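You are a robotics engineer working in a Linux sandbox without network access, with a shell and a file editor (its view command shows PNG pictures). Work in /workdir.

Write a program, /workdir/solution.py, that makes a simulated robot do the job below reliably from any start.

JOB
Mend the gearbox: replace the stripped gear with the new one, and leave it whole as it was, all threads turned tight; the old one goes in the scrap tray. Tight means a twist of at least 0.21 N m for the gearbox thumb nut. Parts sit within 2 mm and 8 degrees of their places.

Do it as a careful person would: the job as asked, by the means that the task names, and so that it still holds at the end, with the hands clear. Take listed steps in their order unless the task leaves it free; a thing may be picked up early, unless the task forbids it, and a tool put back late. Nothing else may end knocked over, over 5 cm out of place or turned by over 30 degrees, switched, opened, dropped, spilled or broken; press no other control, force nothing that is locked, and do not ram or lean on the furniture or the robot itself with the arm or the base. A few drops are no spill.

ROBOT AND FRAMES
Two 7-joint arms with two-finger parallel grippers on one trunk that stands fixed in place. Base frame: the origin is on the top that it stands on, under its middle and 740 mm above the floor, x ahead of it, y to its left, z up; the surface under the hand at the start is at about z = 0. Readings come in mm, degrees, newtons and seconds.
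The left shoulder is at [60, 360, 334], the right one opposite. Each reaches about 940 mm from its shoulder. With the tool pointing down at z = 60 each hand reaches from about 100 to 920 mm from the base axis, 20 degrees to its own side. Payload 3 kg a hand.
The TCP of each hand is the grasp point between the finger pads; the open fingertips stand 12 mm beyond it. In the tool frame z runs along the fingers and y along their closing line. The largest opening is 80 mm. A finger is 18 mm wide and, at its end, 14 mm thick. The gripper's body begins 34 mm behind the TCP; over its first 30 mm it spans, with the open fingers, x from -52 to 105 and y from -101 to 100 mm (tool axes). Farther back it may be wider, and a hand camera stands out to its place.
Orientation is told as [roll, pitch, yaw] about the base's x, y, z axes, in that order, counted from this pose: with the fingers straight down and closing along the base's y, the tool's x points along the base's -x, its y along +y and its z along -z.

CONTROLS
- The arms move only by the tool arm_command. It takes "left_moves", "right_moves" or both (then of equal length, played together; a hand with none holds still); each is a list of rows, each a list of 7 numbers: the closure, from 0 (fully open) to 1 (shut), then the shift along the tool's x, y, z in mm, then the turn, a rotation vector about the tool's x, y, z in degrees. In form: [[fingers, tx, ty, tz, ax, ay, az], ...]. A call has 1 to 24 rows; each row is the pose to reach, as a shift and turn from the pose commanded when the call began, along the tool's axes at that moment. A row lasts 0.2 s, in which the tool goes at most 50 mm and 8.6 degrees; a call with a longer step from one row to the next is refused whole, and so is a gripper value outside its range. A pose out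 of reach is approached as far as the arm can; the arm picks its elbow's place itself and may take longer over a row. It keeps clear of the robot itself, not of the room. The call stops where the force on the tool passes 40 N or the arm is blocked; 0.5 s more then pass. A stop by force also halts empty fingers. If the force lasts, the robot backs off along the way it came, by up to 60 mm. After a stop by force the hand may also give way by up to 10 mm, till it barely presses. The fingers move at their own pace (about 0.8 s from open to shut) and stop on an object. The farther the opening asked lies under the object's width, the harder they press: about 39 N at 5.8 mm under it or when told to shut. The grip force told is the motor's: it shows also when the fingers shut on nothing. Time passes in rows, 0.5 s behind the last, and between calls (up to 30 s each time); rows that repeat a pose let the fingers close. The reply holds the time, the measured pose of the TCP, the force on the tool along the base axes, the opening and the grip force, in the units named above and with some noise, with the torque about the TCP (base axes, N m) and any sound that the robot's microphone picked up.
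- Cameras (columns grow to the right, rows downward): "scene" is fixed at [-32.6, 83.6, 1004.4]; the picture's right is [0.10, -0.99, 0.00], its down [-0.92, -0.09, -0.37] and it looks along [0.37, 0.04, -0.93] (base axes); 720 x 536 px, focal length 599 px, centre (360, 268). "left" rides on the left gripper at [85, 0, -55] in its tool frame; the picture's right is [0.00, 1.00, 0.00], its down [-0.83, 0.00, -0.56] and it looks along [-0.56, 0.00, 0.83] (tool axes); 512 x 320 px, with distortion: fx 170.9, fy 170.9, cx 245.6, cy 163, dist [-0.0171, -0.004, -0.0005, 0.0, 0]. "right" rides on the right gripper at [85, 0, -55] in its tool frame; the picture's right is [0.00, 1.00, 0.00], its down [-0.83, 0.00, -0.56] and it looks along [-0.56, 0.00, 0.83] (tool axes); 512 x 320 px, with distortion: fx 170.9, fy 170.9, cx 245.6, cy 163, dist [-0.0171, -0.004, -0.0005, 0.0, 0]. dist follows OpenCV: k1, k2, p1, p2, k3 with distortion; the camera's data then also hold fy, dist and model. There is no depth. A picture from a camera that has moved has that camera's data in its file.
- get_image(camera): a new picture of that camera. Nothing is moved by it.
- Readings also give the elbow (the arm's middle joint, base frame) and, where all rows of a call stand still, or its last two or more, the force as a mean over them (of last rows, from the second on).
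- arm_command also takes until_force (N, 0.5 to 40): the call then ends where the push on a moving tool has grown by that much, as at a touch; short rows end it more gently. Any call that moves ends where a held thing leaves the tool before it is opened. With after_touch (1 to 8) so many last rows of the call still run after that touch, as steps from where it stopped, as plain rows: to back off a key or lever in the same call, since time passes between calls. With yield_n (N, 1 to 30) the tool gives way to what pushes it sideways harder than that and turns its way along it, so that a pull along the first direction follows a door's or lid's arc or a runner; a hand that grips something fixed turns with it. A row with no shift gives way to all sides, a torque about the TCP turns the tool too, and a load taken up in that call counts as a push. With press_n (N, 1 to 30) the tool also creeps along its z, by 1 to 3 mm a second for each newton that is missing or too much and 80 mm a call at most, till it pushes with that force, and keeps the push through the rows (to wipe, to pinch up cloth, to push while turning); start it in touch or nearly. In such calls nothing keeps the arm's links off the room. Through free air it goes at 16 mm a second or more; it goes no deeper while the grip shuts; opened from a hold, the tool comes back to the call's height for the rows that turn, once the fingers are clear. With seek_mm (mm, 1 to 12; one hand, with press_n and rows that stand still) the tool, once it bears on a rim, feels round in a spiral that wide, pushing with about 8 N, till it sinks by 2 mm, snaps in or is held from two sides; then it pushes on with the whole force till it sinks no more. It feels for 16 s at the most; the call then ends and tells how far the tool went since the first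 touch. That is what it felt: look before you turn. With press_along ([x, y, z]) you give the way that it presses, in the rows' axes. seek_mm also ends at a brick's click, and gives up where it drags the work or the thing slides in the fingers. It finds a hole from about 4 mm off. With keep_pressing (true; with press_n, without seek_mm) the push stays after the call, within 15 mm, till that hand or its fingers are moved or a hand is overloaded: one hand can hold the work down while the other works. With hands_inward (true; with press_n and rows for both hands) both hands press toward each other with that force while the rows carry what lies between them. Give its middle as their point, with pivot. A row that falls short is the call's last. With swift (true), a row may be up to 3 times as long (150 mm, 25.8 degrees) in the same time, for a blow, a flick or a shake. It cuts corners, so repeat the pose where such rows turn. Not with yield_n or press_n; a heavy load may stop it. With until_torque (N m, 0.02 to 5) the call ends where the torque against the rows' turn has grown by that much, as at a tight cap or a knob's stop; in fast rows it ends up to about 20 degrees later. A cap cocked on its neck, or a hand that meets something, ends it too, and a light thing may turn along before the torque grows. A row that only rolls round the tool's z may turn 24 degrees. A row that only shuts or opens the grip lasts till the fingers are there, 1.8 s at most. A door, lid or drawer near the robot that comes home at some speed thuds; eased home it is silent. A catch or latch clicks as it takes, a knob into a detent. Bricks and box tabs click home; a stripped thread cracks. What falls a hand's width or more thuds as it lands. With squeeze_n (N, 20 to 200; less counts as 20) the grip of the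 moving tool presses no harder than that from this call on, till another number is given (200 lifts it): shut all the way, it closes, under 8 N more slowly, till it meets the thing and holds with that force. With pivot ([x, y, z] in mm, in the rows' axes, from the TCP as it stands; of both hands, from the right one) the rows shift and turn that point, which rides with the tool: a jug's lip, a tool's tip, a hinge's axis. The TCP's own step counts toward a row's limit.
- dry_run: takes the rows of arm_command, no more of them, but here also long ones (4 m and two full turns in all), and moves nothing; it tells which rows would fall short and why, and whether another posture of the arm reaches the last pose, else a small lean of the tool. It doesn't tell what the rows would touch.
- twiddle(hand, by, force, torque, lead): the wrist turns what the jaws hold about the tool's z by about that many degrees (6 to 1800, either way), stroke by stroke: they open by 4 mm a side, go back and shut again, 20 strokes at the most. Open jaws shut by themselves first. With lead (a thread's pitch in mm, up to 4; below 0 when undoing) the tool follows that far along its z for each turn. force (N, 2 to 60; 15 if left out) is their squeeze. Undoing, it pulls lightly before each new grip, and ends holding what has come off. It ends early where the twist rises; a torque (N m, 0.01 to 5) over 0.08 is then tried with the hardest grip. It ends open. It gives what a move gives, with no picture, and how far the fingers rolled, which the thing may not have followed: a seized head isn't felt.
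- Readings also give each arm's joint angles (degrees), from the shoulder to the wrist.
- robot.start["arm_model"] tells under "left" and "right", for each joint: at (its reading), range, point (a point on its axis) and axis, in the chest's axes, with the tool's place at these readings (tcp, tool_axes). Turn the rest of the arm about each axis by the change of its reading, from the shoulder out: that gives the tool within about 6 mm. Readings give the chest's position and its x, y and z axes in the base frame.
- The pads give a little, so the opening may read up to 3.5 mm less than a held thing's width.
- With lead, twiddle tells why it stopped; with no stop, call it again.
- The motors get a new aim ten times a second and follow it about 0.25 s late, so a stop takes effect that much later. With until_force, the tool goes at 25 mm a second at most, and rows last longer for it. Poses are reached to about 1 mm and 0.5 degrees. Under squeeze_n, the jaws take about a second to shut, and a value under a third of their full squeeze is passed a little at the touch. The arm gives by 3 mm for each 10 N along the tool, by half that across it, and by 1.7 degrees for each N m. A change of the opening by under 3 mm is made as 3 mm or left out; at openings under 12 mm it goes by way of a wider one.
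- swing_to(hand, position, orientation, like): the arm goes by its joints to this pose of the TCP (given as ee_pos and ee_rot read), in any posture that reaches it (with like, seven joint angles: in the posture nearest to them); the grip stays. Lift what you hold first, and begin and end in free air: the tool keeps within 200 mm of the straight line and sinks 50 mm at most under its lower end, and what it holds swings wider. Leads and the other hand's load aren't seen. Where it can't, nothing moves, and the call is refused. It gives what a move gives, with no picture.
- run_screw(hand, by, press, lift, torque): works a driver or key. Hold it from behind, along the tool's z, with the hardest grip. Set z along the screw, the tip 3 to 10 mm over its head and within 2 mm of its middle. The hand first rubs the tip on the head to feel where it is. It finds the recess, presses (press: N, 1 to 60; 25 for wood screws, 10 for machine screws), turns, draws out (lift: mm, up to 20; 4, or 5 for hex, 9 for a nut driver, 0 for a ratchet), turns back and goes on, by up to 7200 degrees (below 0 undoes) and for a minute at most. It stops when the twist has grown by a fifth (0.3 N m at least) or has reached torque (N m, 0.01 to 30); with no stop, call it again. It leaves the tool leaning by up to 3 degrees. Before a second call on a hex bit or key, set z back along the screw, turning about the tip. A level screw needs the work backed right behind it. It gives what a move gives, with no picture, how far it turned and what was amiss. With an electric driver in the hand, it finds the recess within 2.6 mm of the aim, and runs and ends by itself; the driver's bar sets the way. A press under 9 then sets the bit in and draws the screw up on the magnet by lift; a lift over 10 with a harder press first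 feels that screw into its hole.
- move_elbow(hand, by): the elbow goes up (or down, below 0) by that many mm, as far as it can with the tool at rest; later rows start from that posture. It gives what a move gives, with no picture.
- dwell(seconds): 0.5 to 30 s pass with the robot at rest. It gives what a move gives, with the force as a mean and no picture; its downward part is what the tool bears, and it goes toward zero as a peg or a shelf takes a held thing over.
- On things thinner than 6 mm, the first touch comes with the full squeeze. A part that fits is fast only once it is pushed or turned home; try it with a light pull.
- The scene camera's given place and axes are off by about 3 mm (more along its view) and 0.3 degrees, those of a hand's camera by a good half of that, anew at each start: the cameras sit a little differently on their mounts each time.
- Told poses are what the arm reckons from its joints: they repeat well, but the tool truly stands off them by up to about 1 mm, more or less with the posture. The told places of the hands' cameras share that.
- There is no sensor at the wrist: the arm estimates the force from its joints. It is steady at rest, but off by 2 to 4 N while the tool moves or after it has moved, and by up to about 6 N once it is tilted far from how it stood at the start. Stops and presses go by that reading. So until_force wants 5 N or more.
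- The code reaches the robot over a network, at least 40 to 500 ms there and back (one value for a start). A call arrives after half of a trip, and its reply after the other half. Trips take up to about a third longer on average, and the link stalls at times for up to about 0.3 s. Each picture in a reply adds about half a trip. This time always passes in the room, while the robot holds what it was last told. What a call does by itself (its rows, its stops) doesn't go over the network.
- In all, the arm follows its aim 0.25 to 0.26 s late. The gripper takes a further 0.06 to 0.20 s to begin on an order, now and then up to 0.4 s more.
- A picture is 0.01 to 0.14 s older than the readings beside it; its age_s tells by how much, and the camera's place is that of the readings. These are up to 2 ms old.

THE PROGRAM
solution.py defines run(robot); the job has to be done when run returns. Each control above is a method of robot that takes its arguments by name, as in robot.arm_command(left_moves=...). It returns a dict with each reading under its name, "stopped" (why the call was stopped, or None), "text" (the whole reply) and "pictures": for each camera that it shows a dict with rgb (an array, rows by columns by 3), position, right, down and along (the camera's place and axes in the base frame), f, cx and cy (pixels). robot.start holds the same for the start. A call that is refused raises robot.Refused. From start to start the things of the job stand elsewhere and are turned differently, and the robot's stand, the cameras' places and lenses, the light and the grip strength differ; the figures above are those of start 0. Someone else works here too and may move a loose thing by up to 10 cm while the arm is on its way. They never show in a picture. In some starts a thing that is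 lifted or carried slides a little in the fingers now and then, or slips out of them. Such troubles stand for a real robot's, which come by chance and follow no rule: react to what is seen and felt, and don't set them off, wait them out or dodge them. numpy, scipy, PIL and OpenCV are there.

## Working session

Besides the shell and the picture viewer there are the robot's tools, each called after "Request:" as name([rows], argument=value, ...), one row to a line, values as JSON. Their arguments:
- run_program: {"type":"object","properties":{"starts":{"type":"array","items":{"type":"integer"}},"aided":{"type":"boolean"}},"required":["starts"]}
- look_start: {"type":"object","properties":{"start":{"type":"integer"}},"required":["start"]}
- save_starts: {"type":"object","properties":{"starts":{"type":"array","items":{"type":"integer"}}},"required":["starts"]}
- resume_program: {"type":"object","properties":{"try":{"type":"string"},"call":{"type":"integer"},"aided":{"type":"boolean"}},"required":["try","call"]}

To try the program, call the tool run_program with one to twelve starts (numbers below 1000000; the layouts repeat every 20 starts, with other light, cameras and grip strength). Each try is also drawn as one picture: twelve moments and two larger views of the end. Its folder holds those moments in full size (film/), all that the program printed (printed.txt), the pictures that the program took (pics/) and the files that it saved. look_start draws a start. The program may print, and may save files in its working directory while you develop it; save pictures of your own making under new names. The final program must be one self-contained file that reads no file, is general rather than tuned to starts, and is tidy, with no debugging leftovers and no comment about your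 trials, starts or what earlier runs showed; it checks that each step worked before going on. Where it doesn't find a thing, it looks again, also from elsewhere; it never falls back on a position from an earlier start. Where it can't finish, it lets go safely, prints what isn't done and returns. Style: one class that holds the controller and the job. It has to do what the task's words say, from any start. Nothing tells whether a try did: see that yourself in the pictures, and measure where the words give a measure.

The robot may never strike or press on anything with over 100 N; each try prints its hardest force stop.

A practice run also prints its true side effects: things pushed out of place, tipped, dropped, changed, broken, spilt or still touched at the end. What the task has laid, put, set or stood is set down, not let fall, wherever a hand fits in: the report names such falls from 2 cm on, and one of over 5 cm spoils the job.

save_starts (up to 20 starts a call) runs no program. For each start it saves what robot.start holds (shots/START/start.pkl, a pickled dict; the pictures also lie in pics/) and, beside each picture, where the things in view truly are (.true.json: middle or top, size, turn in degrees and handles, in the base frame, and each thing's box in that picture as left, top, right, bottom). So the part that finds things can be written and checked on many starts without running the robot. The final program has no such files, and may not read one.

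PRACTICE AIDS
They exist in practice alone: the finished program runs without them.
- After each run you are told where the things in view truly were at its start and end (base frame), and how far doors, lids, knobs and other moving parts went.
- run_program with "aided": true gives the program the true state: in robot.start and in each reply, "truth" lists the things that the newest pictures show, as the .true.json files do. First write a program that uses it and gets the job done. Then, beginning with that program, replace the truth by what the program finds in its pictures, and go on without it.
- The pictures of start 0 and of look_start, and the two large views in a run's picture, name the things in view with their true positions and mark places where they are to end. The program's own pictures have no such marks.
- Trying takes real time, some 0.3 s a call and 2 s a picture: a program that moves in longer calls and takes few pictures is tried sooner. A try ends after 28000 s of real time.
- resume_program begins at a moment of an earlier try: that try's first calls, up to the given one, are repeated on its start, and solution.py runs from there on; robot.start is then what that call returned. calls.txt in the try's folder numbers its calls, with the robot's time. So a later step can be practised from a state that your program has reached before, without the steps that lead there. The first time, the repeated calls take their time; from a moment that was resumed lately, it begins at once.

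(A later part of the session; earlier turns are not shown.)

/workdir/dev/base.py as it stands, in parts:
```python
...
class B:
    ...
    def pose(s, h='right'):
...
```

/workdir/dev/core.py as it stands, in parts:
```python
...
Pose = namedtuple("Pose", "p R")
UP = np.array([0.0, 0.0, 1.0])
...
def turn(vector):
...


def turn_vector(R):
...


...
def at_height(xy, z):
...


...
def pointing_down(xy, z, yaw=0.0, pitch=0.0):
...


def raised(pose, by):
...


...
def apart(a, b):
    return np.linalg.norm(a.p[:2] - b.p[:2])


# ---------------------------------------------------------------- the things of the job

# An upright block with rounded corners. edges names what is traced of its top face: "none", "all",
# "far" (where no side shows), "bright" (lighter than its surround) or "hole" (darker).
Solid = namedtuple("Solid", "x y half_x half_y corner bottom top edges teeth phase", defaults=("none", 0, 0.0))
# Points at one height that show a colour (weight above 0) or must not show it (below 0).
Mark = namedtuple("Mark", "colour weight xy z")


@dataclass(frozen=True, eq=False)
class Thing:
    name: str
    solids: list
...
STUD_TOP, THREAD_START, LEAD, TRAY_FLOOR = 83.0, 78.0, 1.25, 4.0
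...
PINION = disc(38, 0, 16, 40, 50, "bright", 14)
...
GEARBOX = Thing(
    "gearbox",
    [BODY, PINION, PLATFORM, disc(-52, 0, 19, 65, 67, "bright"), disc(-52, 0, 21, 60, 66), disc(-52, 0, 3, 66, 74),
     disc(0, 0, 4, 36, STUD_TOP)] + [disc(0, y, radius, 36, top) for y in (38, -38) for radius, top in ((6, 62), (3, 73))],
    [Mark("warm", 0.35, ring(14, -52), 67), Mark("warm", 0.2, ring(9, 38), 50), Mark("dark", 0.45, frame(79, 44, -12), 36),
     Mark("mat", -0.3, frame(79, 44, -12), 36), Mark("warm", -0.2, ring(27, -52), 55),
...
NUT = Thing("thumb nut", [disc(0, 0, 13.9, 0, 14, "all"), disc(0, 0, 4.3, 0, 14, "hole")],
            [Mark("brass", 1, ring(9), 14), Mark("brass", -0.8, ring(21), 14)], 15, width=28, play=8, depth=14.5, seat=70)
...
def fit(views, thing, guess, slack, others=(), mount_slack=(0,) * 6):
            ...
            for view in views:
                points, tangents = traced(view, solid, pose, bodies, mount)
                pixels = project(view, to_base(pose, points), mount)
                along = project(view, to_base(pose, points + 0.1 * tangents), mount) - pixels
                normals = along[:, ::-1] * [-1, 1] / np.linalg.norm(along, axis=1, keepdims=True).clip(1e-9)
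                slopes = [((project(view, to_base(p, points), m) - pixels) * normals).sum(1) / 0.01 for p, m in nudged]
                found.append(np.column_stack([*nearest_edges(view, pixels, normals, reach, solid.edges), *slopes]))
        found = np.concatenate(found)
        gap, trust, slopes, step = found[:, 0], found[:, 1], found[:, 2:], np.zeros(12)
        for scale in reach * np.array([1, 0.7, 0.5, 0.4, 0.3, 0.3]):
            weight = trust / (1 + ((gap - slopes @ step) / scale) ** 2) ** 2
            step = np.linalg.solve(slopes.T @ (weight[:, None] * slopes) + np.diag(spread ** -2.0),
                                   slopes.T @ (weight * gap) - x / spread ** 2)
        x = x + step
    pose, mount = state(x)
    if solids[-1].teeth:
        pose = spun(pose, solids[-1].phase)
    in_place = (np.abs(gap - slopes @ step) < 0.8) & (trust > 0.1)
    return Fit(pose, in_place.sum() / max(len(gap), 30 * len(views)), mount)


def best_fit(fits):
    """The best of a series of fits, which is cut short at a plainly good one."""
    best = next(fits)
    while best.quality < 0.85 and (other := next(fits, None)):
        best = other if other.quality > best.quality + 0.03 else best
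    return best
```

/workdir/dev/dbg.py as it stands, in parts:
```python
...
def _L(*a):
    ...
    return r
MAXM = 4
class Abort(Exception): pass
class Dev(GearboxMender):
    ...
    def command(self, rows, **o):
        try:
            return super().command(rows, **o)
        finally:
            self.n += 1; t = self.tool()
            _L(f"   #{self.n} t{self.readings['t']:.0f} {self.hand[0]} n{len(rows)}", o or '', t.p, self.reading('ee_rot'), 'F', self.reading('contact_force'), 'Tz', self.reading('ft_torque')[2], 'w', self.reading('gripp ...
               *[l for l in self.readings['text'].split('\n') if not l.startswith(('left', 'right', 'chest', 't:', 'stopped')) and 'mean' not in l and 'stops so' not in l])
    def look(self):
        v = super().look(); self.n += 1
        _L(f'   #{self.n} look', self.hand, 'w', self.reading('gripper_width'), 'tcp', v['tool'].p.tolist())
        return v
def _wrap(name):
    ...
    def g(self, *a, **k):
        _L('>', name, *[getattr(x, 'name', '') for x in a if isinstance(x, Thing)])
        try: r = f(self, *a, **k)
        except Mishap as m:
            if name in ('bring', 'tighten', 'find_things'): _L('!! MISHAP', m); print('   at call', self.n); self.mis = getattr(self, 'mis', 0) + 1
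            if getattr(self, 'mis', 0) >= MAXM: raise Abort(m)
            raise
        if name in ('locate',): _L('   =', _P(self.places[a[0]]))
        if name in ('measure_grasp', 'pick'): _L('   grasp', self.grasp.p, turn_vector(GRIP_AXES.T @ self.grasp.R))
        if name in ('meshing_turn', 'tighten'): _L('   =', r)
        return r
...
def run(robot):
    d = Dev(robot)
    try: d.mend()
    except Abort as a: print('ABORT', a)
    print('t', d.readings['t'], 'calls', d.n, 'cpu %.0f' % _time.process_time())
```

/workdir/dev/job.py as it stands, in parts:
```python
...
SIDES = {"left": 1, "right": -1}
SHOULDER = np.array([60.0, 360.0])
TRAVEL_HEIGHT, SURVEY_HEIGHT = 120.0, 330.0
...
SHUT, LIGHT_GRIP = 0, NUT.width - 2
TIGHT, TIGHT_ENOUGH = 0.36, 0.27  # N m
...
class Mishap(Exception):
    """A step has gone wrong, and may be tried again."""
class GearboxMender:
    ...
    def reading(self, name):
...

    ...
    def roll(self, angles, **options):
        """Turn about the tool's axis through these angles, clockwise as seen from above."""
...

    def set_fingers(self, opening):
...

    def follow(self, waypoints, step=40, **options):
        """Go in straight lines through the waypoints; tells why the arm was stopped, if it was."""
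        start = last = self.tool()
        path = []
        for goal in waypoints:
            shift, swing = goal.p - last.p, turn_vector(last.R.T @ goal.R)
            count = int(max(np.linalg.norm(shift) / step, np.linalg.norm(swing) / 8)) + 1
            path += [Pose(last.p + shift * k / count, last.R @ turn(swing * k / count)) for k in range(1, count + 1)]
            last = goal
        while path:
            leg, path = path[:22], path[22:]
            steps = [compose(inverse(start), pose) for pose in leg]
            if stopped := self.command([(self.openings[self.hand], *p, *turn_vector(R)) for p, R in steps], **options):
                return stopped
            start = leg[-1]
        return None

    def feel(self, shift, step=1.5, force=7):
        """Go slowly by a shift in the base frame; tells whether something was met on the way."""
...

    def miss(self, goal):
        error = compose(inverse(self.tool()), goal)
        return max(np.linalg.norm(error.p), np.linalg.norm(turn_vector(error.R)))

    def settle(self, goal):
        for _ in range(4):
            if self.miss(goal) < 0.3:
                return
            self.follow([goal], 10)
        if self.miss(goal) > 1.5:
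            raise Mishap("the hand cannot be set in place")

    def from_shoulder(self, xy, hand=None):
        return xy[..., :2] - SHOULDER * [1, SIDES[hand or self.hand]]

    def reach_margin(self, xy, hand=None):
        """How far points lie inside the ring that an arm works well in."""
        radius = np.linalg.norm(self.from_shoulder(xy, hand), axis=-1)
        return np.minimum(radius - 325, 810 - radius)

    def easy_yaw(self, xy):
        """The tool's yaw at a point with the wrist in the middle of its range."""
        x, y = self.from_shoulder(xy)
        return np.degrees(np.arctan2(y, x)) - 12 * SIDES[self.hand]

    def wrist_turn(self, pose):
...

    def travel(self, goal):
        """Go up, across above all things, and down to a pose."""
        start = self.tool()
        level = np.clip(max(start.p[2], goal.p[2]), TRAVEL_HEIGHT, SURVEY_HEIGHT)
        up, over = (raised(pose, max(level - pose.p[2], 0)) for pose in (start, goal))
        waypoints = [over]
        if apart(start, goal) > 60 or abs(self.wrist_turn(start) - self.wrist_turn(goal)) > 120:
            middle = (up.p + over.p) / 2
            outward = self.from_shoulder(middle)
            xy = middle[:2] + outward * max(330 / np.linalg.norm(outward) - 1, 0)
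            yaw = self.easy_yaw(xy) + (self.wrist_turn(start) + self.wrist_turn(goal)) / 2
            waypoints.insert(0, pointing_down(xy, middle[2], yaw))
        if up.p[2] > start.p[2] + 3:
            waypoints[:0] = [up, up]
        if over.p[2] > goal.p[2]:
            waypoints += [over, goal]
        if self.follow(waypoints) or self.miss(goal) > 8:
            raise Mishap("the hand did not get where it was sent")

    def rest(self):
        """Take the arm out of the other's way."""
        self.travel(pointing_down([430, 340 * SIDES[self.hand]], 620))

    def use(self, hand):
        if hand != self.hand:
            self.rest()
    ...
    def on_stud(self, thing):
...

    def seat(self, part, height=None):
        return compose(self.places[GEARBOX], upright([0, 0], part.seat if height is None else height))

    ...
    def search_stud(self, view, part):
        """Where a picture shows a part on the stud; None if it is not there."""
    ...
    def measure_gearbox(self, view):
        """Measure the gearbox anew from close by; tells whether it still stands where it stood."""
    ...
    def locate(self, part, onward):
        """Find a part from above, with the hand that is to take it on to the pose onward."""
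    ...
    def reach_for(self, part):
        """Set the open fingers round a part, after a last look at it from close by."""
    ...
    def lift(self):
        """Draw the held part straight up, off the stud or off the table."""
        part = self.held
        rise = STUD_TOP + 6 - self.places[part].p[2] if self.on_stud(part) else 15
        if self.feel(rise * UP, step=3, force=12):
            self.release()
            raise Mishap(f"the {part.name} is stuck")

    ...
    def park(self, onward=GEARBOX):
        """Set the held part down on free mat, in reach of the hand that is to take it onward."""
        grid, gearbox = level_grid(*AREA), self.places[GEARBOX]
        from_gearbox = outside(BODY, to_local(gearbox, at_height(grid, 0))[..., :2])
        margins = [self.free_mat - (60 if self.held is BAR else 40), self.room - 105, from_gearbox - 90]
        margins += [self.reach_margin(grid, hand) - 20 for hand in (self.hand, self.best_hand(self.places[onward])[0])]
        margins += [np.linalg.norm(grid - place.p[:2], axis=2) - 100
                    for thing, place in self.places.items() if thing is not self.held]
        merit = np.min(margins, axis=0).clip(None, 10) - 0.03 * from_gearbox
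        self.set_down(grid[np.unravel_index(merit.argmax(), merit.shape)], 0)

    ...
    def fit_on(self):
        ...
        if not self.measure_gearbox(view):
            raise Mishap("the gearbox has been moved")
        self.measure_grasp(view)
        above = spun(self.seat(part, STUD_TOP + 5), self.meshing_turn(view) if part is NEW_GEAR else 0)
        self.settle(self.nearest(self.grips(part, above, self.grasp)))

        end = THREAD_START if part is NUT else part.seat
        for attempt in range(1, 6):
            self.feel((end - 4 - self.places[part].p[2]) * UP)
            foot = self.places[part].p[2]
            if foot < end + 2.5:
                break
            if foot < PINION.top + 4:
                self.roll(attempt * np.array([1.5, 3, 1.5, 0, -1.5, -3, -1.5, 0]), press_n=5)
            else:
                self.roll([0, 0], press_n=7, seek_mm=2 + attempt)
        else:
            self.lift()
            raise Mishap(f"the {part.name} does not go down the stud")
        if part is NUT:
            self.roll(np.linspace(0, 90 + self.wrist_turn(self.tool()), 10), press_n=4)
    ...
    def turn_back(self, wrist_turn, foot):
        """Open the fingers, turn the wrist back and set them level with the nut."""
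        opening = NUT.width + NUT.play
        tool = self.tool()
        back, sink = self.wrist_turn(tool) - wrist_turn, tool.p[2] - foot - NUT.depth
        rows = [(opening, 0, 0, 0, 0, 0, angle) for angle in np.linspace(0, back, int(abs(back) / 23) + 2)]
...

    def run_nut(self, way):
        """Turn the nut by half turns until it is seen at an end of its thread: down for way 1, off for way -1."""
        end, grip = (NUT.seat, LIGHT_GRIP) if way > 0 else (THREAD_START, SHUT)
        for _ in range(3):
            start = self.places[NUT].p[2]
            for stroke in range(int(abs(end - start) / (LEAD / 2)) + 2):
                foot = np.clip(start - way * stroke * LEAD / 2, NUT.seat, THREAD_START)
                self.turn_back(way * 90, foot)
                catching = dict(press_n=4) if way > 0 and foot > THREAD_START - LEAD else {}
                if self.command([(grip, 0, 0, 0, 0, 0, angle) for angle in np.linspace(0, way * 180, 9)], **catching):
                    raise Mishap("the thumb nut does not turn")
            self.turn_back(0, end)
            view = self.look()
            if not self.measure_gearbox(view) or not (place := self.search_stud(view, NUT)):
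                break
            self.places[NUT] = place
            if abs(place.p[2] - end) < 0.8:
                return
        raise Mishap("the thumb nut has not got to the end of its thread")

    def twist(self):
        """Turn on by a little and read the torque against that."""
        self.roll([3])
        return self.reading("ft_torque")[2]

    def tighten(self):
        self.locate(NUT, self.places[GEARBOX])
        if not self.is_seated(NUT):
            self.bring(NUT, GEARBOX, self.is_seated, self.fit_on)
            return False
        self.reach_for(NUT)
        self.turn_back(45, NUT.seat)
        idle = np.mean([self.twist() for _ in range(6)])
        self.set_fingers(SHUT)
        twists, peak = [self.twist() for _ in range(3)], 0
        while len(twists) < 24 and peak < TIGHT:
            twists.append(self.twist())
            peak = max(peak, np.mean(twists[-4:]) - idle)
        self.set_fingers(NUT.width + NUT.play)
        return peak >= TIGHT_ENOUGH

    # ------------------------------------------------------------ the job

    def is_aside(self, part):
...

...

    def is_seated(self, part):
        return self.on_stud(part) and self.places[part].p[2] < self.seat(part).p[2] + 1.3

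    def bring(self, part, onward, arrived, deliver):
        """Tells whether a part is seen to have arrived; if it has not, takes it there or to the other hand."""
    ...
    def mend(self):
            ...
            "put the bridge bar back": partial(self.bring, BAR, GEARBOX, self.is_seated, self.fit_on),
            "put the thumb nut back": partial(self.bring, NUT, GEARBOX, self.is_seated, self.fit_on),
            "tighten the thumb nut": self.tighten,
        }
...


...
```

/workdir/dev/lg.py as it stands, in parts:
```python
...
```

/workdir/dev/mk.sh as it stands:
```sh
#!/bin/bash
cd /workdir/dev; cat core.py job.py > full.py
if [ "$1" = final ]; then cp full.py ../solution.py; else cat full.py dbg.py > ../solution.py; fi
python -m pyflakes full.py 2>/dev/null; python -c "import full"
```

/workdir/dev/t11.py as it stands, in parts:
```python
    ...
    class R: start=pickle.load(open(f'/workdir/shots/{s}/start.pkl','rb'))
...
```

```bash
cd /workdir/runs; python ../dev/lg.py 013_start1 46 66 s | cut -c1-130;  python ../dev/lg.py 013_start1 170 180 | cut -c1-400; grep -h "#17[5-7]" 013_start1/log.txt; echo; python ../dev/lg.py 013_start13 126 140 s | cut -c1-130; python ../dev/lg.py 013_start13 196 218 s | cut -c1-200
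```

```text
 #46 t104 r n9 [311.9 15.3 92.4] [-0.1,-0.3,158.1] F [1.7,-1.3,3.4] Tz 0.0 w 26.6 g 39.9 
 #47 t106 r n6 [311.7 15.8 91.5] [0.1,-0.3,67.7] F [0.8,0.0,-0.2] Tz 0.22 w 36.6 g 0.1 
 #48 look right w 36.6 tcp [311.7,15.8,91.5] 
 fit gearbox 1 q 0.77 [312.1 15.9 0.8] yaw 91.9 tilt 0.0 
 fit thumb nut 1 q 0.51 [312. 15.9 68.8] yaw 91.9 tilt 0.3 
 fit thumb nut 1 q 0.88 [312. 16. 78.8] yaw 91.9 tilt 0.4 
 #49 t108 r n6 [311.7 15.7 92.4] [0.3,0.1,-22.0] F [0.9,1.2,-0.2] Tz 0.05 w 36.6 g 0.1 
 #50 t110 r n9 [311.7 15.4 92.8] [-0.2,-0.1,158.6] F [0.0,-0.7,2.2] Tz 0.04 w 26.6 g 39.7 
 #51 t113 r n10 [311.8 15.7 92.8] [0.3,0.1,-22.3] F [1.5,1.3,1.3] Tz -0.03 w 36.6 g 0.0 
 #52 t116 r n9 [311.8 15.3 92.6] [-0.1,0.1,158.1] F [1.2,-0.6,2.4] Tz -0.14 w 26.6 g 39.8 
 #53 t119 r n10 [311.8 15.6 92.6] [0.2,0.2,-22.3] F [1.1,1.4,0.7] Tz -0.18 w 36.6 g 0.0 
 #54 t121 r n9 [311.8 15.2 92.6] [-0.4,0.0,158.0] F [1.4,0.1,0.8] Tz 0.06 w 26.6 g 40.0 
 #55 t123 r n6 [311.9 16.1 92. ] [-0.1,-0.2,67.9] F [1.2,1.2,1.0] Tz 0.04 w 36.6 g 0.0 
 #56 look right w 36.6 tcp [311.9,16.1,92.0] 
 fit gearbox 1 q 0.81 [312. 15.6 0.8] yaw 91.9 tilt 0.0 
 fit thumb nut 1 q 0.44 [311.9 15.7 69. ] yaw 91.9 tilt 0.5 
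 fit thumb nut 1 q 0.89 [311.7 15.8 78.9] yaw 91.9 tilt 0.5 
 #57 t125 r n6 [312. 16.1 92.5] [0.1,-0.2,-21.9] F [0.9,1.0,0.5] Tz 0.03 w 36.6 g 0.0 
 #58 t128 r n9 [311.7 15.4 92.4] [0.0,0.0,158.2] F [0.7,0.3,1.7] Tz 0.01 w 26.3 g 40.4 
 #59 t131 r n10 [311.9 15.7 92.9] [0.3,0.1,-21.9] F [-1.2,1.3,0.6] Tz 0.07 w 36.3 g 0.0 
 #60 t134 r n9 [311.6 15.4 92.9] [-0.4,-0.2,158.3] F [1.2,0.3,-0.4] Tz -0.02 w 26.6 g 40.0 
 #61 t136 r n10 [311.2 15.8 91.9] [0.2,0.1,-21.9] F [1.4,-0.2,1.8] Tz -0.08 w 36.6 g 0.0 
 #62 t139 r n9 [311.8 15.3 92.8] [-0.2,0.1,158.3] F [0.0,0.8,0.7] Tz 0.07 w 26.6 g 39.9 
 #63 t141 r n6 [311.9 15.9 92.1] [0.1,-0.1,67.9] F [-0.5,-0.2,0.6] Tz -0.12 w 36.6 g 0.1 
 #64 look right w 36.6 tcp [311.9,15.9,92.1] 
 fit gearbox 1 q 0.78 [312. 15.7 0.8] yaw 91.9 tilt 0.0 
 fit thumb nut 1 q 0.47 [311.9 15.8 68.7] yaw 91.9 tilt 0.5 
 fit thumb nut 1 q 0.86 [311.8 15.9 78.8] yaw 91.9 tilt 0.6 
!! MISHAP the thumb nut has not got to the end of its thread 
> bring thumb nut gearbox 
> locate thumb nut 
 #65 t142 r n3 [320.4 38.5 119.8] [0.1,0.1,68.0] F [0.4,-0.3,0.9] Tz -0.09 w 36.6 g 0.0 
 #66 look right w 36.6 tcp [320.4,38.5,119.8] 
 fit gearbox 1 q 0.95 [311.7 15.2 0.8] yaw 91.9 tilt 0.0 
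 fit thumb nut 1 q 0.30 [311.6 15.2 70. ] yaw 91.9 tilt 0.2 
 fit thumb nut 1 q 0.83 [311.5 15.3 79. ] yaw 91.9 tilt 0.5 
 fit thumb nut 1 q 0.81 [311.5 15.3 79.2] yaw 91.9 tilt 0.5 
 = [311.7 15.2 79. ] yaw 91.9 tilt 0.0 
> pick thumb nut 
> reach_for thumb nut 
 #170 t324 l n1 [310.6 16.2 64. ] [0.0,-0.4,-58.9] F [-0.9,0.4,1.5] Tz 0.05 w 30.3 g 0.0 
> bring new gear gearbox 
> locate new gear 
 #171 t325 l n4 [321.8 -7.3 120. ] [0.3,0.3,-65.8] F [-1.0,0.3,-0.2] Tz 0.05 w 30.3 g 0.1 
 #172 look left w 30.3 tcp [321.8,-7.3,120.0] 
 = [310.9 15.5 40.2] yaw 91.1 tilt 0.0 
> bring bridge bar gearbox 
> locate bridge bar 
 #173 t330 l n19 [427.7 342.2 619.2] [-0.2,0.0,0.3] F [-0.8,0.4,1.2] Tz 0.05 w 30.3 g 0.2 
 #174 t334 r n22 [248.3 273.5 330.7] [0.1,0.0,84.8] F [-0.8,-0.3,1.2] Tz -0.06 w 31.1 g 0.1 
 #175 t335 r n3 [248.3 273.4 330.9] [0.1,0.0,84.7] F [-0.7,-0.2,1.2] Tz -0.05 w 31.1 g 0.0 
!! MISHAP the hand did not get where it was sent 
> bring bridge bar gearbox 
> locate bridge bar 
 #176 t336 r n8 [248.3 273.4 330.8] [0.1,0.0,84.7] F [-0.7,-0.3,1.0] Tz -0.05 w 31.1 g 0.1 
!! MISHAP the hand did not get where it was sent 
> bring bridge bar gearbox 
> locate bridge bar 
 #177 t338 r n8 [248.3 273.4 330.8] [0.1,0.0,84.7] F [-0.7,0.0,1.2] Tz -0.05 w 31.1 g 0.1 
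!! MISHAP the hand did not get where it was sent 
   #175 t335 r n3  [248.3 273.4 330.9] [0.1, 0.0, 84.7] F [-0.7, -0.2, 1.2] Tz -0.05 w 31.1 g 0.0 
   #176 t336 r n8  [248.3 273.4 330.8] [0.1, 0.0, 84.7] F [-0.7, -0.3, 1.0] Tz -0.05 w 31.1 g 0.1 
   #177 t338 r n8  [248.3 273.4 330.8] [0.1, 0.0, 84.7] F [-0.7, 0.0, 1.2] Tz -0.05 w 31.1 g 0.1 

 #126 t248 l n1 [292.9 -58.9 64.4] [0.6,-0.7,-106.8] F [0.2,0.1,-0.4] Tz 0.05 w 31.0 g 0.2 
> bring new gear gearbox 
> locate new gear 
 #127 t251 l n8 [299.8 -83.6 119.9] [0.0,-0.2,-73.0] F [0.1,0.1,-1.5] Tz 0.14 w 31.0 g 0.1 
 #128 look left w 31.0 tcp [299.8,-83.6,119.9] 
 fit gearbox 1 q 0.88 [292.6 -59.9 0.1] yaw 43.2 tilt 0.0 
 fit new gear 1 q 0.88 [292.7 -59.9 40.6] yaw 43.2 tilt 0.4 
 = [292.6 -59.9 40.6] yaw 43.2 tilt 0.0 
> bring bridge bar gearbox 
> locate bridge bar 
 #129 t252 l n4 [404.7 -193.8 118.8] [-0.3,0.4,-69.6] F [-0.8,-1.5,-1.4] Tz 0.28 w 31.0 g 0.1 
 #130 look left w 31.0 tcp [404.7,-193.8,118.8] 
 fit bridge bar 1 q 0.97 [395.7 -169.9 0.6] yaw 134.3 tilt 0.6 
 fit bridge bar 1 q 0.26 [377.6 -186.4 2.4] yaw 133.8 tilt 0.4 
 fit bridge bar 1 q 0.26 [412.5 -152.3 2.5] yaw 134.7 tilt 0.5 
 = [395.7 -169.9 0.6] yaw 134.3 tilt 0.6 
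> pick bridge bar 
> reach_for bridge bar 
 #131 t254 l n1 [404.9 -193.8 119.3] [-0.1,0.1,-69.6] F [-1.1,-1.7,-1.5] Tz 0.27 w 40.0 g 0.0 
 #132 t257 l n13 [396. -170.2 38.2] [-0.5,0.3,-135.7] F [0.5,0.2,-0.6] Tz 0.09 w 40.0 g 0.2 
 #133 look left w 40.0 tcp [396.0,-170.2,38.2] 
 fit bridge bar 2 q 0.41 [395.8 -170. 0.2] yaw 134.1 tilt 2.0 
!! MISHAP the bridge bar is no longer where it was 
> bring bridge bar gearbox 
> locate bridge bar 
 #134 t260 l n13 [404. -193.1 119.9] [0.2,0.1,-69.5] F [0.1,-0.9,-2.0] Tz 0.13 w 40.0 g 0.1 
 #135 look left w 40.0 tcp [404.0,-193.1,119.9] 
 fit bridge bar 1 q 0.97 [454.1 -185.9 0.8] yaw 134.2 tilt 0.5 
 fit bridge bar 1 q 0.40 [436.2 -201.2 3. ] yaw 133.8 tilt 0.5 
 fit bridge bar 1 q 0.39 [469.6 -168.5 3.1] yaw 135.0 tilt 0.8 
 #136 t262 l n2 [464.1 -208.9 119.5] [-0.2,0.2,-66.2] F [-0.4,0.8,-1.4] Tz 0.13 w 40.0 g 0.0 
 #137 look left w 40.0 tcp [464.1,-208.9,119.5] 
 fit bridge bar 1 q 0.98 [454.7 -185.7 0.7] yaw 134.4 tilt 0.6 
 fit bridge bar 1 q 0.26 [471.1 -168.4 2.7] yaw 134.9 tilt 0.5 
 fit bridge bar 1 q 0.24 [436.2 -202.5 2.5] yaw 133.8 tilt 0.4 
 = [454.7 -185.7 0.7] yaw 134.4 tilt 0.6 
> pick bridge bar 
> reach_for bridge bar 
 #138 t263 l n1 [464.2 -208.7 119.7] [-0.1,0.0,-66.2] F [-0.2,1.0,-1.4] Tz 0.14 w 40.0 g 0.2 
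 #139 t266 l n13 [455. -187.1 37.8] [-0.5,0.1,-135.8] F [0.5,-0.6,-2.0] Tz 0.09 w 40.0 g 0.0 
 #140 look left w 40.0 tcp [455.0,-187.1,37.8] 
 fit bridge bar 2 q 0.95 [454.8 -186. 0.4] yaw 134.4 tilt 1.6 
 #196 t373 l n9 [292.9 -58.8 87.3] [-0.1,0.3,-162.8] F [3.3,1.1,-1.7] Tz 0.17 w 26.8 g 16.3 
 #197 t376 l n10 [291.5 -59.9 88.2] [-0.1,0.3,17.4] F [-0.2,-1.8,-0.9] Tz -0.01 w 35.9 g 0.0 
 #198 t380 l n9 [292.8 -58.5 87.4] [-0.2,0.0,-162.5] F [3.2,4.1,-0.7] Tz -0.07 w 26.8 g 16.4 
 #199 t383 l n10 [291.2 -59.8 87.1] [0.0,0.1,17.1] F [-0.1,-0.9,-2.7] Tz 0.18 w 35.9 g 0.0 
 #200 t385 l n9 [292.8 -57.9 86.7] [-0.2,0.0,-163.0] F [3.1,2.1,-1.0] Tz 0.01 w 26.8 g 16.9 
 #201 t389 l n10 [291.2 -59.6 87. ] [0.1,0.1,17.3] F [0.6,0.3,-1.0] Tz 0.12 w 35.9 g 0.0 
 #202 t392 l n9 [290. -59. 87.1] [-0.2,0.1,-163.3] F [-6.5,4.7,2.0] Tz 0.05 w 27.1 g 20.9 
 #203 t395 l n10 [291.7 -60. 85.2] [0.1,0.3,17.1] F [0.3,-0.7,-0.7] Tz 0.1 w 36.1 g 0.1 
 #204 t398 l n9 [290.9 -59.2 85.6] [-0.1,0.0,-162.9] F [-1.8,1.6,1.9] Tz 0.26 w 27.1 g 18.8 
 #205 t401 l n10 [291.9 -59.9 85.1] [-0.1,0.2,17.0] F [-0.2,0.0,-0.1] Tz 0.08 w 36.0 g 0.1 
 #206 t404 l n9 [292.2 -59.2 84.7] [0.0,0.1,-94.0] F [1.1,-0.7,-1.0] Tz -0.2 w 27.1 g 18.8 stopped in row 8: force passed its limit at 40 N (the readings are from after the stop); the commanded pose i
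!! MISHAP the thumb nut does not turn 
 #207 t405 l n1 [292.2 -59.2 84.6] [0.0,0.1,-93.5] F [-0.6,-1.5,-0.9] Tz -0.1 w 36.1 g 0.0 
> bring thumb nut gearbox 
> locate thumb nut 
 #208 t407 l n5 [300.9 -83.9 119.9] [-0.1,0.0,-73.0] F [-0.4,-0.7,-1.7] Tz -0.02 w 36.1 g 0.0 
 #209 look left w 36.1 tcp [300.9,-83.9,119.9] 
 fit gearbox 1 q 0.90 [291.9 -59.3 0.1] yaw 41.6 tilt 0.0 
 fit thumb nut 1 q 0.95 [292.1 -59.3 70.5] yaw 41.6 tilt 0.4 
 = [291.9 -59.3 70.5] yaw 41.6 tilt 0.0 
> tighten 
> locate thumb nut 
 #210 t408 l n1 [298.9 -83. 119.9] [-0.1,-0.1,-73.1] F [-0.2,-1.4,-1.1] Tz 0.03 w 36.1 g 0.0 
 #211 look left w 36.1 tcp [298.9,-83.0,119.9] 
 fit gearbox 1 q 0.91 [291.8 -59. 0.1] yaw 41.6 tilt 0.0 
 fit thumb nut 1 q 0.94 [291.9 -59. 70.4] yaw 41.6 tilt 0.4 
 = [291.8 -59. 70.4] yaw 41.6 tilt 0.0 
> reach_for thumb nut 
 #212 t409 l n1 [299. -83. 119.9] [-0.1,-0.1,-73.1] F [-0.2,-1.5,-1.2] Tz 0.03 w 36.1 g 0.1 
 #213 t411 l n6 [291.2 -58.8 110.5] [0.2,0.0,-48.3] F [-0.6,-1.8,-1.1] Tz 0.12 w 36.1 g 0.1 
 #214 look left w 36.1 tcp [291.2,-58.8,110.5] 
 fit gearbox 1 q 0.90 [291.9 -59.5 0.1] yaw 41.4 tilt 0.0 
 #215 t412 l n1 [292.4 -59.6 109.4] [-0.2,-0.3,-48.9] F [-1.3,-1.2,-0.8] Tz 0.14 w 36.1 g 0.0 
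 #216 t412 l n1 [292.5 -59.5 110.7] [0.2,0.0,-48.3] F [-1.8,-1.2,-0.8] Tz 0.06 w 36.1 g 0.1 
 #217 t413 l n1 [291.5 -59.5 109.5] [-0.1,0.4,-48.3] F [-1.7,-0.6,-0.8] Tz 0.08 w 36.1 g 0.1 
 #218 t414 l n1 [291.4 -59.3 109.4] [-0.2,-0.3,-48.8] F [-1.5,-0.8,-0.9] Tz 0.12 w 36.1 g 0.1 
```

View /workdir/runs/013_start1/film.png

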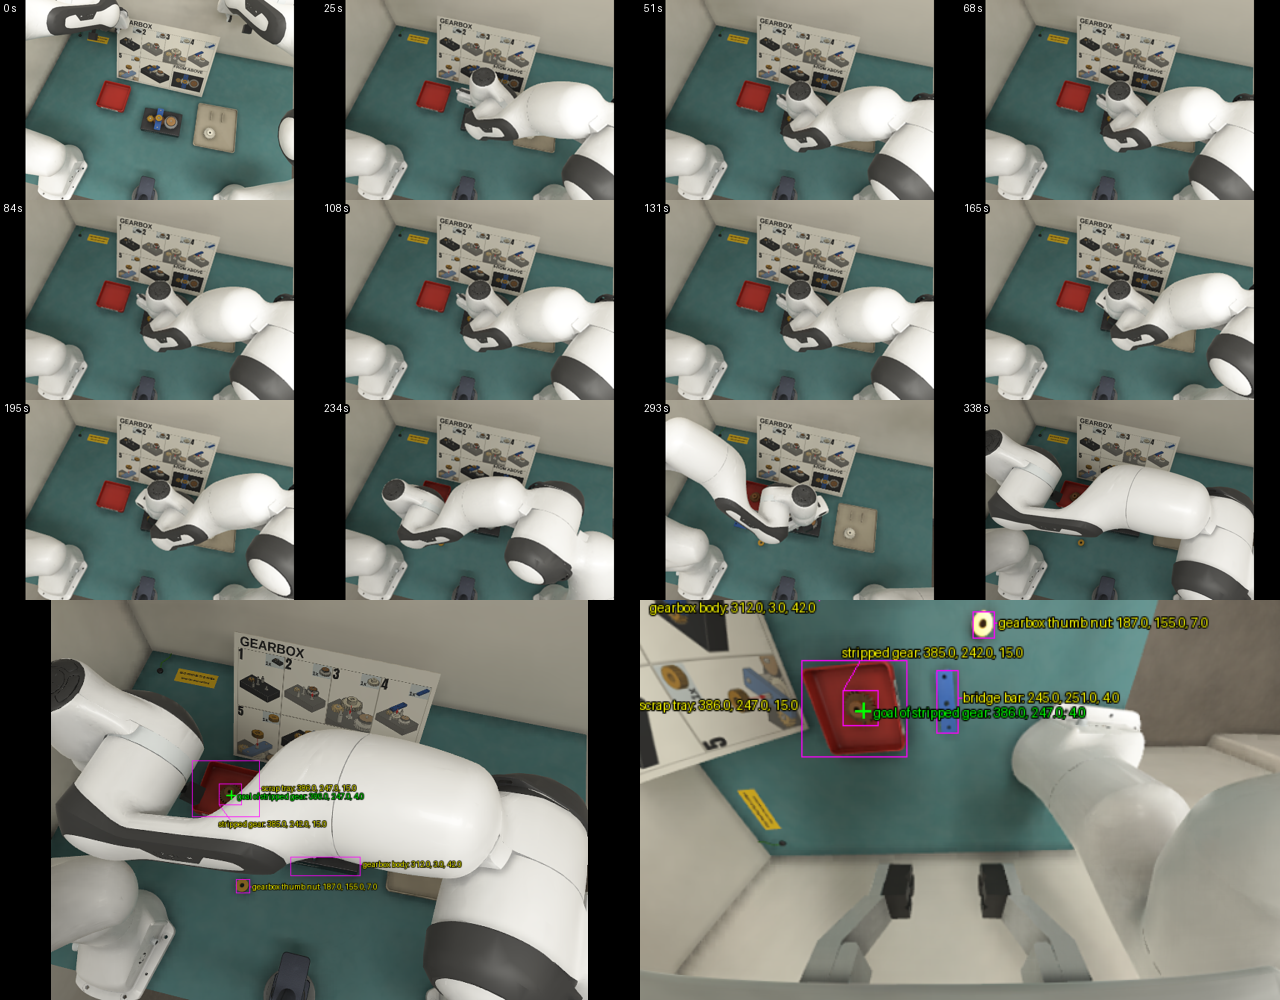

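```bash
cd /workdir/runs; grep -l "^tw " */printed.txt; for f in $(grep -l "^tw " */printed.txt); do grep -A2 "^tw " $f | cut -c1-420 | head -40; done; cat 012_start*/printed.txt; grep -h "#206" 013_start13/log.txt
```

```text
003_start0/printed.txt
009_start0/printed.txt
tw t 76.1 [254.0, 62.5, 89.8] [-0.1, -0.2, -59.4] F [-0.4, 0.9, 0.7] T [-0.13, 0.09, -0.07] w 42.1 g 0.1 stop None
['right_mean force: [-0.4, 0.92, 0.69]', 'right_joint angles: [-7.3, 38.9, 66.5, 138.9, -60.8, 41.5, -193.8]', 'fingers rolled: -1020.0', 'strokes: 6'] ['stopped', 'text', 't', 'chest position', 'chest axes', 'fingers rolled', 'strokes', 'truth', 'pictures']
{'name': 'gearbox thumb nut', 'centre': [254.0, 62.0, 81.0], 'size': [28.0, 28.0, 14.0], 'yaw': -151.0, 'tilt': 0, 'foot_top_z': [74.0, 88.0]} {'name': 'gearbox body', 'centre': [254.0, 50.0, 42.0], 'size': [170.0, 100.0, 83.0], 'yaw': -89.0, 'tilt': 0, 'foot_top_z': [0.0, 84.0]}
tw t 150.8 [253.7, 62.2, 93.3] [0.6, 0.0, -59.2] F [0.2, -1.8, -0.3] T [0.18, 0.03, -0.12] w 42.1 g 0.0 stop None
['right_mean force: [0.17, -1.77, -0.32]', 'right_joint angles: [-7.5, 37.6, 66.6, 139.5, -60.4, 40.4, -194.0]', 'fingers rolled: -900.0', 'strokes: 6'] ['stopped', 'text', 't', 'chest position', 'chest axes', 'fingers rolled', 'strokes', 'truth', 'pictures']
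{'name': 'gearbox thumb nut', 'centre': [254.0, 62.0, 84.0], 'size': [28.0, 28.0, 14.0], 'yaw': 28.0, 'tilt': 0, 'foot_top_z': [77.0, 91.0]} {'name': 'gearbox body', 'centre': [254.0, 50.0, 42.0], 'size': [170.0, 100.0, 83.0], 'yaw': -89.0, 'tilt': 0, 'foot_top_z': [0.0, 84.0]}
tw t 182.0 [253.7, 62.1, 98.8] [0.7, 0.3, -59.5] F [0.7, -0.7, -1.1] T [0.03, 0.08, 0.0] w 27.4 g 26.7 stop it has come off its thread and is still held
['right_joint angles: [-8.7, 37.1, 67.9, 139.9, -59.6, 40.3, -194.3]', 'fingers rolled: -360.0', 'strokes: 3', 'stopped: it has come off its thread and is still held'] ['stopped', 'text', 't', 'chest position', 'chest axes', 'fingers rolled', 'strokes', 'truth', 'pictures']
{'name': 'gearbox thumb nut', 'centre': [253.0, 62.0, 90.0], 'size': [28.0, 28.0, 14.0], 'yaw': 27.0, 'tilt': 1, 'foot_top_z': [82.0, 97.0]} {'name': 'gearbox body', 'centre': [254.0, 50.0, 42.0], 'size': [170.0, 100.0, 83.0], 'yaw': -89.0, 'tilt': 0, 'foot_top_z': [0.0, 84.0]}
tw t 312.1 [255.3, 62.1, 87.4] [-0.1, 0.1, -20.1] F [-0.5, -3.0, 0.5] T [0.37, -0.04, 0.04] w 42.3 g 0.0 stop None
   J [47.5, 14.9, 15.9, 143.7, -10.5, 22.4, 92.8] ['right_mean force: [-0.55, -3.06, 0.44]', 'fingers rolled: 120.0', 'strokes: 2']
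   truth [('gearbox thumb nut', [255.0, 62.0, 78.0], -24.0, 0), ('gearbox body', [255.0, 50.0, 42.0], -90.0, 0)]
tw t 333.8 [255.4, 61.8, 86.6] [-0.2, -0.2, -19.9] F [-0.6, -0.3, 0.5] T [-0.02, -0.09, 0.13] w 42.3 g 0.0 stop None
   J [48.9, 14.9, 14.7, 143.7, -10.5, 22.4, 92.7] ['right_mean force: [-0.71, -0.25, 0.45]', 'fingers rolled: 120.0', 'strokes: 2']
   truth [('gearbox thumb nut', [255.0, 62.0, 78.0], -144.0, 0), ('gearbox body', [255.0, 50.0, 42.0], -90.0, 0)]
tw t 355.7 [255.1, 62.0, 85.9] [-0.1, -0.3, -19.9] F [-0.8, 0.4, 0.5] T [0.05, -0.09, -0.04] w 42.8 g 0.1 stop None
   J [50.0, 14.9, 13.7, 143.7, -10.2, 22.1, 92.6] ['right_mean force: [-0.75, 0.44, 0.57]', 'fingers rolled: 120.0', 'strokes: 2']
   truth [('gearbox thumb nut', [255.0, 62.0, 77.0], 115.0, 0), ('gearbox body', [255.0, 50.0, 42.0], -90.0, 0)]
tw t 394.3 [254.7, 61.5, 85.3] [0.0, 0.3, 59.5] F [-1.2, -0.3, -0.3] T [0.02, -0.07, 0.08] w 41.9 g 0.1 stop the twist at the wrist rose to the torque asked for
   J [35.3, 16.6, 26.9, 143.2, -19.1, 23.3, 19.4] ['right_mean force: [-1.21, -0.25, -0.26]', 'fingers rolled: 94.0', 'strokes: 4', 'stopped: the twist at the wrist rose to the torque asked for']
   truth [('gearbox thumb nut', [255.0, 62.0, 77.0], 108.0, 0), ('gearbox body', [255.0, 50.0, 42.0], -90.0, 0)]
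grip [30.5, 29.9, 38.7] free 0.03 tighten [0.09 0.21 0.46 0.45] (-90.0, -90.0) (-118.0, -90.0)
undo (-41.0, -90.0) fast (-122.0, -92.0) slow (-123.0, -92.0) 0.31 free 0.02
grip [26.8, 27.3, 34.9] free -0.04 tighten [0.05 0.17 0.29 0.36] (-90.0, -90.0) (-117.0, -90.0)
undo (-41.0, -90.0) fast (-119.0, -91.0) slow (-120.0, -91.0) 0.20 free -0.02
grip [20.2, 31.8, 40.0] free 0.04 tighten [0.13 0.21 0.41 0.45] (-90.0, -90.0) (-118.0, -90.0)
undo (-42.0, -90.0) fast (-120.0, -91.0) slow (-121.0, -91.0) 0.28 free -0.01
grip [25.2, 29.0, 36.7] free 0.07 tighten [0.1  0.18 0.37 0.44] (-90.0, -90.0) (-118.0, -90.0)
undo (-42.0, -90.0) fast (-119.0, -90.0) slow (-120.0, -90.0) 0.34 free 0.04
   #206 t404 l n9  [292.2 -59.2  84.7] [0.0, 0.1, -94.0] F [1.1, -0.7, -1.0] Tz -0.2 w 27.1 g 18.8 stopped in row 8 (left hand): the force on the tool passed its limit at 40 N (the readings are from after the stop); the commanded pose is now the measured one
```

```bash
cd /workdir/dev; grep -c "seek_mm\|'press_n': 5" ../runs/013*/log.txt; python - <<'E'
j=open('job.py').read()
def sub(a,b,new):
    global j
    i=j.index(a); k=j.index(b,i); j=j[:i]+new+j[k:]
sub('    def settle(self','    def from_shoulder','''    def settle(self, goal):
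        """Go to a pose nearby and correct what the arm has missed it by."""
        self.follow([goal], 10)
        for _ in range(3):
            tool = self.tool()
            if apart(tool, goal) < 0.5 and self.miss(goal) < 1.2:
                return
            self.follow([between(tool, goal, 0.6)])
        if self.miss(goal) > 2.5:
            raise Mishap("the hand cannot be set in place")

''')
j=j.replace('''            shift, swing = goal.p - last.p, turn_vector(last.R.T @ goal.R)
            count = int(max(np.linalg.norm(shift) / step, np.linalg.norm(swing) / 8)) + 1
            path += [Pose(last.p + shift * k / count, last.R @ turn(swing * k / count)) for k in range(1, count + 1)]
''','''            distance, angle = gap(last, goal)
            count = int(max(distance / step, angle / 8)) + 1
            path += [between(last, goal, k / count) for k in range(1, count + 1)]
''')
sub('    def miss(self','    def settle','''    def miss(self, goal):
        return max(gap(self.tool(), goal))

''')
sub('    def from_shoulder','    def reach_margin','')
j=j.replace("radius = np.linalg.norm(self.from_shoulder(xy, hand), axis=-1)","radius = np.linalg.norm(xy[..., :2] - SHOULDERS[hand or self.hand], axis=-1)")
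j=j.replace("x, y = self.from_shoulder(xy)","x, y = xy[:2] - SHOULDERS[self.hand]")
j=j.replace("SHOULDER = np.array([60.0, 360.0])",'''OTHER = {"left": "right", "right": "left"}
SHOULDERS = {hand: np.array([60.0, 360.0 * side]) for hand, side in SIDES.items()}''')
sub('    def travel(self','    def rest','''    def travel(self, goal):
        """Go up, across above all things, and down to a pose, wide of both shoulders."""
        start = self.tool()
        level = min(max(start.p[2], goal.p[2]), SURVEY_HEIGHT)

        def climb(pose):
            poses = [pose]
            if pose.p[2] < TRAVEL_HEIGHT - 3:
                poses.append(raised(pose, TRAVEL_HEIGHT - pose.p[2]))
            if poses[-1].p[2] < level - 20:
                xy = away_from(SHOULDERS[OTHER[self.hand]], pose.p[:2], 290)
                poses += [Pose(at_height(xy, z), pose.R) for z in (poses[-1].p[2], level)]
            return poses

        up, down, across = climb(start), climb(goal)[::-1], []
        wrist_turns = self.wrist_turn(start), self.wrist_turn(goal)
        if apart(start, goal) > 60 or np.ptp(wrist_turns) > 120:
            middle = (up[-1].p + down[0].p) / 2
            xy = away_from(SHOULDERS[self.hand], middle[:2], 330)
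            across = [pointing_down(xy, middle[2], self.easy_yaw(xy) + np.mean(wrist_turns))]
        # A repeated pose keeps the arm from cutting the corner there.
        if self.follow(up[1:] + up[1:][-1:] + across + down[:-1][:1] + down) or self.miss(goal) > 8:
            raise Mishap("the hand did not get where it was sent")

''')
j=j.replace('''        margins += [np.linalg.norm(grid - place.p[:2], axis=2) - 100''','''        margins += [np.linalg.norm(grid - shoulder, axis=2) - 230 for shoulder in SHOULDERS.values()]
        margins += [np.linalg.norm(grid - place.p[:2], axis=2) - 100''')
j=j.replace("clip(None, 10) - 0.03 * from_gearbox","clip(None, 8) - 0.06 * from_gearbox")
j=j.replace('''    def seat(self, part''','''    def height(self, part):
        return self.places[part].p[2] - self.places[GEARBOX].p[2]

    def seat(self, part''')
j=j.replace("rise = STUD_TOP + 6 - self.places[part].p[2] if","rise = STUD_TOP + 6 - self.height(part) if")
j=j.replace('''            self.feel((end - 4 - self.places[part].p[2]) * UP)
            foot = self.places[part].p[2]
            if foot < end + 2.5:
                break
            if foot < PINION.top + 4:''','''            self.feel((end - 4 - self.height(part)) * UP)
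            if self.height(part) < end + 2.5:
                break
            if self.height(part) < PINION.top + 4:''')
j=j.replace("tool.p[2] - foot - NUT.depth","tool.p[2] - self.seat(NUT, foot).p[2] - NUT.depth")
sub('    def run_nut','    # ------------------------------------------------------------ the job','''    def run_nut(self, way):
        """Turn the nut by half turns until it is seen off its thread (way -1) or nearly down (way 1)."""
        end, grip, spare_strokes, near = (NUT.seat, LIGHT_GRIP, -1, 2) if way > 0 else (THREAD_START, SHUT, 2, 0.8)
        for _ in range(3):
            start = min(self.height(NUT), THREAD_START)
            for stroke in range(int(abs(end - start) / (LEAD / 2)) + spare_strokes):
                foot = min(start - way * stroke * LEAD / 2, THREAD_START)
                self.turn_back(way * 90, foot)
                catching = dict(press_n=4) if way > 0 and foot > THREAD_START - LEAD else {}
                if self.command([(grip, 0, 0, 0, 0, 0, angle) for angle in np.linspace(0, way * 180, 9)], **catching):
                    raise Mishap("the thumb nut does not turn")
            self.turn_back(0, end)
            view = self.look()
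            if not self.measure_gearbox(view) or not (place := self.search_stud(view, NUT)):
                break
            self.places[NUT] = place
            if way * (self.height(NUT) - end) < near:
                return
        raise Mishap("the thumb nut has not got to the end of its thread")

    def twist(self, angle):
        """Turn on by a little and read the torque against that."""
        self.roll([angle])
        return self.reading("ft_torque")[2]

    def tighten(self):
        """Turn the nut on in small steps; tells whether it was felt to be tight and then seen on its seat."""
        if not self.bring(NUT, GEARBOX, self.is_seated, self.fit_on):
            return False
        self.reach_for(NUT)
        for _ in range(5):
            self.turn_back(90, NUT.seat)
            idle = np.mean([self.twist(3) for _ in range(6)])
            self.set_fingers(SHUT)
            twists, strained = [0] * 4, 0
            while self.wrist_turn(self.tool()) > -90 and np.mean(twists[-4:]) < TIGHT and strained < 16:
                twists.append(self.twist(3 if max(twists[-2:]) > 0.2 else 10) - idle)
                strained += np.mean(twists[-4:]) > TIGHT_ENOUGH
            self.set_fingers(NUT.width + NUT.play)
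            if np.mean(twists[-4:]) >= TIGHT or strained >= 8:
                self.locate(NUT, self.places[GEARBOX])
                return self.is_seated(NUT, 1.3)
        return False

''')
j=j.replace('''    def is_seated(self, part):
        return self.on_stud(part) and self.places[part].p[2] < self.seat(part).p[2] + 1.3''','''    def is_seated(self, part, within=2.2):
        return self.on_stud(part) and self.height(part) < part.seat + within''')
j=j.replace('''            "put the thumb nut back": partial(self.bring, NUT, GEARBOX, self.is_seated, self.fit_on),
            "tighten the thumb nut": self.tighten,''','''            "put the thumb nut back and turn it tight": self.tighten,''')
open('job.py','w').write(j)
s=open('core.py').read()
s=s.replace('''    return np.linalg.norm(a.p[:2] - b.p[:2])
''','''    return np.linalg.norm(a.p[:2] - b.p[:2])


def gap(a, b):
    """The distance and the angle between two poses."""
    return np.linalg.norm(b.p - a.p), np.linalg.norm(turn_vector(a.R.T @ b.R))


def between(a, b, share):
    return Pose(a.p + share * (b.p - a.p), a.R @ turn(share * turn_vector(a.R.T @ b.R)))


def away_from(centre, xy, radius):
    return centre + (xy - centre) * max(radius / np.linalg.norm(xy - centre), 1)
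''')
s=s.replace("gap, trust, slopes, step","offsets, trust, slopes, step").replace("((gap - slopes @ step) / scale)","((offsets - slopes @ step) / scale)").replace("(weight * gap)","(weight * offsets)").replace("np.abs(gap - slopes","np.abs(offsets - slopes").replace("max(len(gap),","max(len(offsets),")
s=s.replace("while best.quality < 0.85 and","while best.quality < 0.8 and")
open('core.py','w').write(s)
d=open('dbg.py').read()
d=d.replace("if not l.startswith(('left', 'right', 'chest', 't:', 'stopped')) and","if not l.startswith(('left_', 'right_', 'chest', 't:', 'stopped')) and")
d=d.replace("if name in ('bring', 'tighten', 'find_things'): _L(","if name in ('bring', 'tighten', 'find_things') and m is not getattr(self, 'lastm', None): self.lastm = m; _L(")
d=d.replace("    def look(self):","    def twist(self, a):\n        r = super().twist(a); self.tw = getattr(self, 'tw', []) + [r]; return r\n    def look(self):")
d=d.replace("'cpu %.0f' % _time.process_time())","'twists', getattr(d, 'tw', [])[-8:])").replace("MAXM = 4","MAXM = 6")
open('dbg.py','w').write(d)
E
./mk.sh; python t11.py | cut -c40-120
```

```text
../runs/013_start0/log.txt:0
../runs/013_start1/log.txt:0
../runs/013_start13/log.txt:1
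../runs/013_start9/log.txt:2
 2.4s [195.  162.5] [167.5 -27.5] [ 187.5 -145. ] [564.2, 287.8, 272.2] [646.3, -
 2.4s [172.5  40. ] [192.5 147.5] [ 160. -145.] [484.9, 16.3, 331.8] [448.7, -375
 2.4s [ 317.5 -110. ] [335.  -12.5] [ 177.5 -167.5] [493.2, 214.0, 274.4] [588.1,
 2.4s [222.5  27.5] [170.  122.5] [ 165.  -152.5] [484.5, 13.7, 328.0] [462.1, -4
 2.4s [380.   0.] [402.5  97.5] [180. -85.] [514.7, 431.3, 312.1] [565.5, -128.5,
 2.4s [355.   77.5] [310. -25.] [360.  182.5] [447.5, 457.1, 344.9] [555.1, -72.2
] 2.4s [365.   77.5] [392.5 187.5] [190.  -37.5] [444.9, 503.6, 335.3] [578.2, 39
] 2.3s [202.5 112.5] [165.   17.5] [397.5 110. ] [550.7, 101.4, 294.4] [535.3, -3
] 2.3s [180.   32.5] [ 410.  -157.5] [ 332.5 -227.5] [632.0, 108.7, 287.5] [476.7
] 2.4s [167.5 -27.5] [162.5 152.5] [ 180. -135.] [415.2, 441.9, 361.0] [541.6, -1
] 2.4s [227.5 180. ] [167.5  75. ] [ 190. -130.] [593.2, 259.6, 279.3] [533.3, -2
] 2.4s [392.5  37.5] [347.5 -67.5] [ 177.5 -147.5] [469.8, 267.3, 345.3] [626.7, 
```

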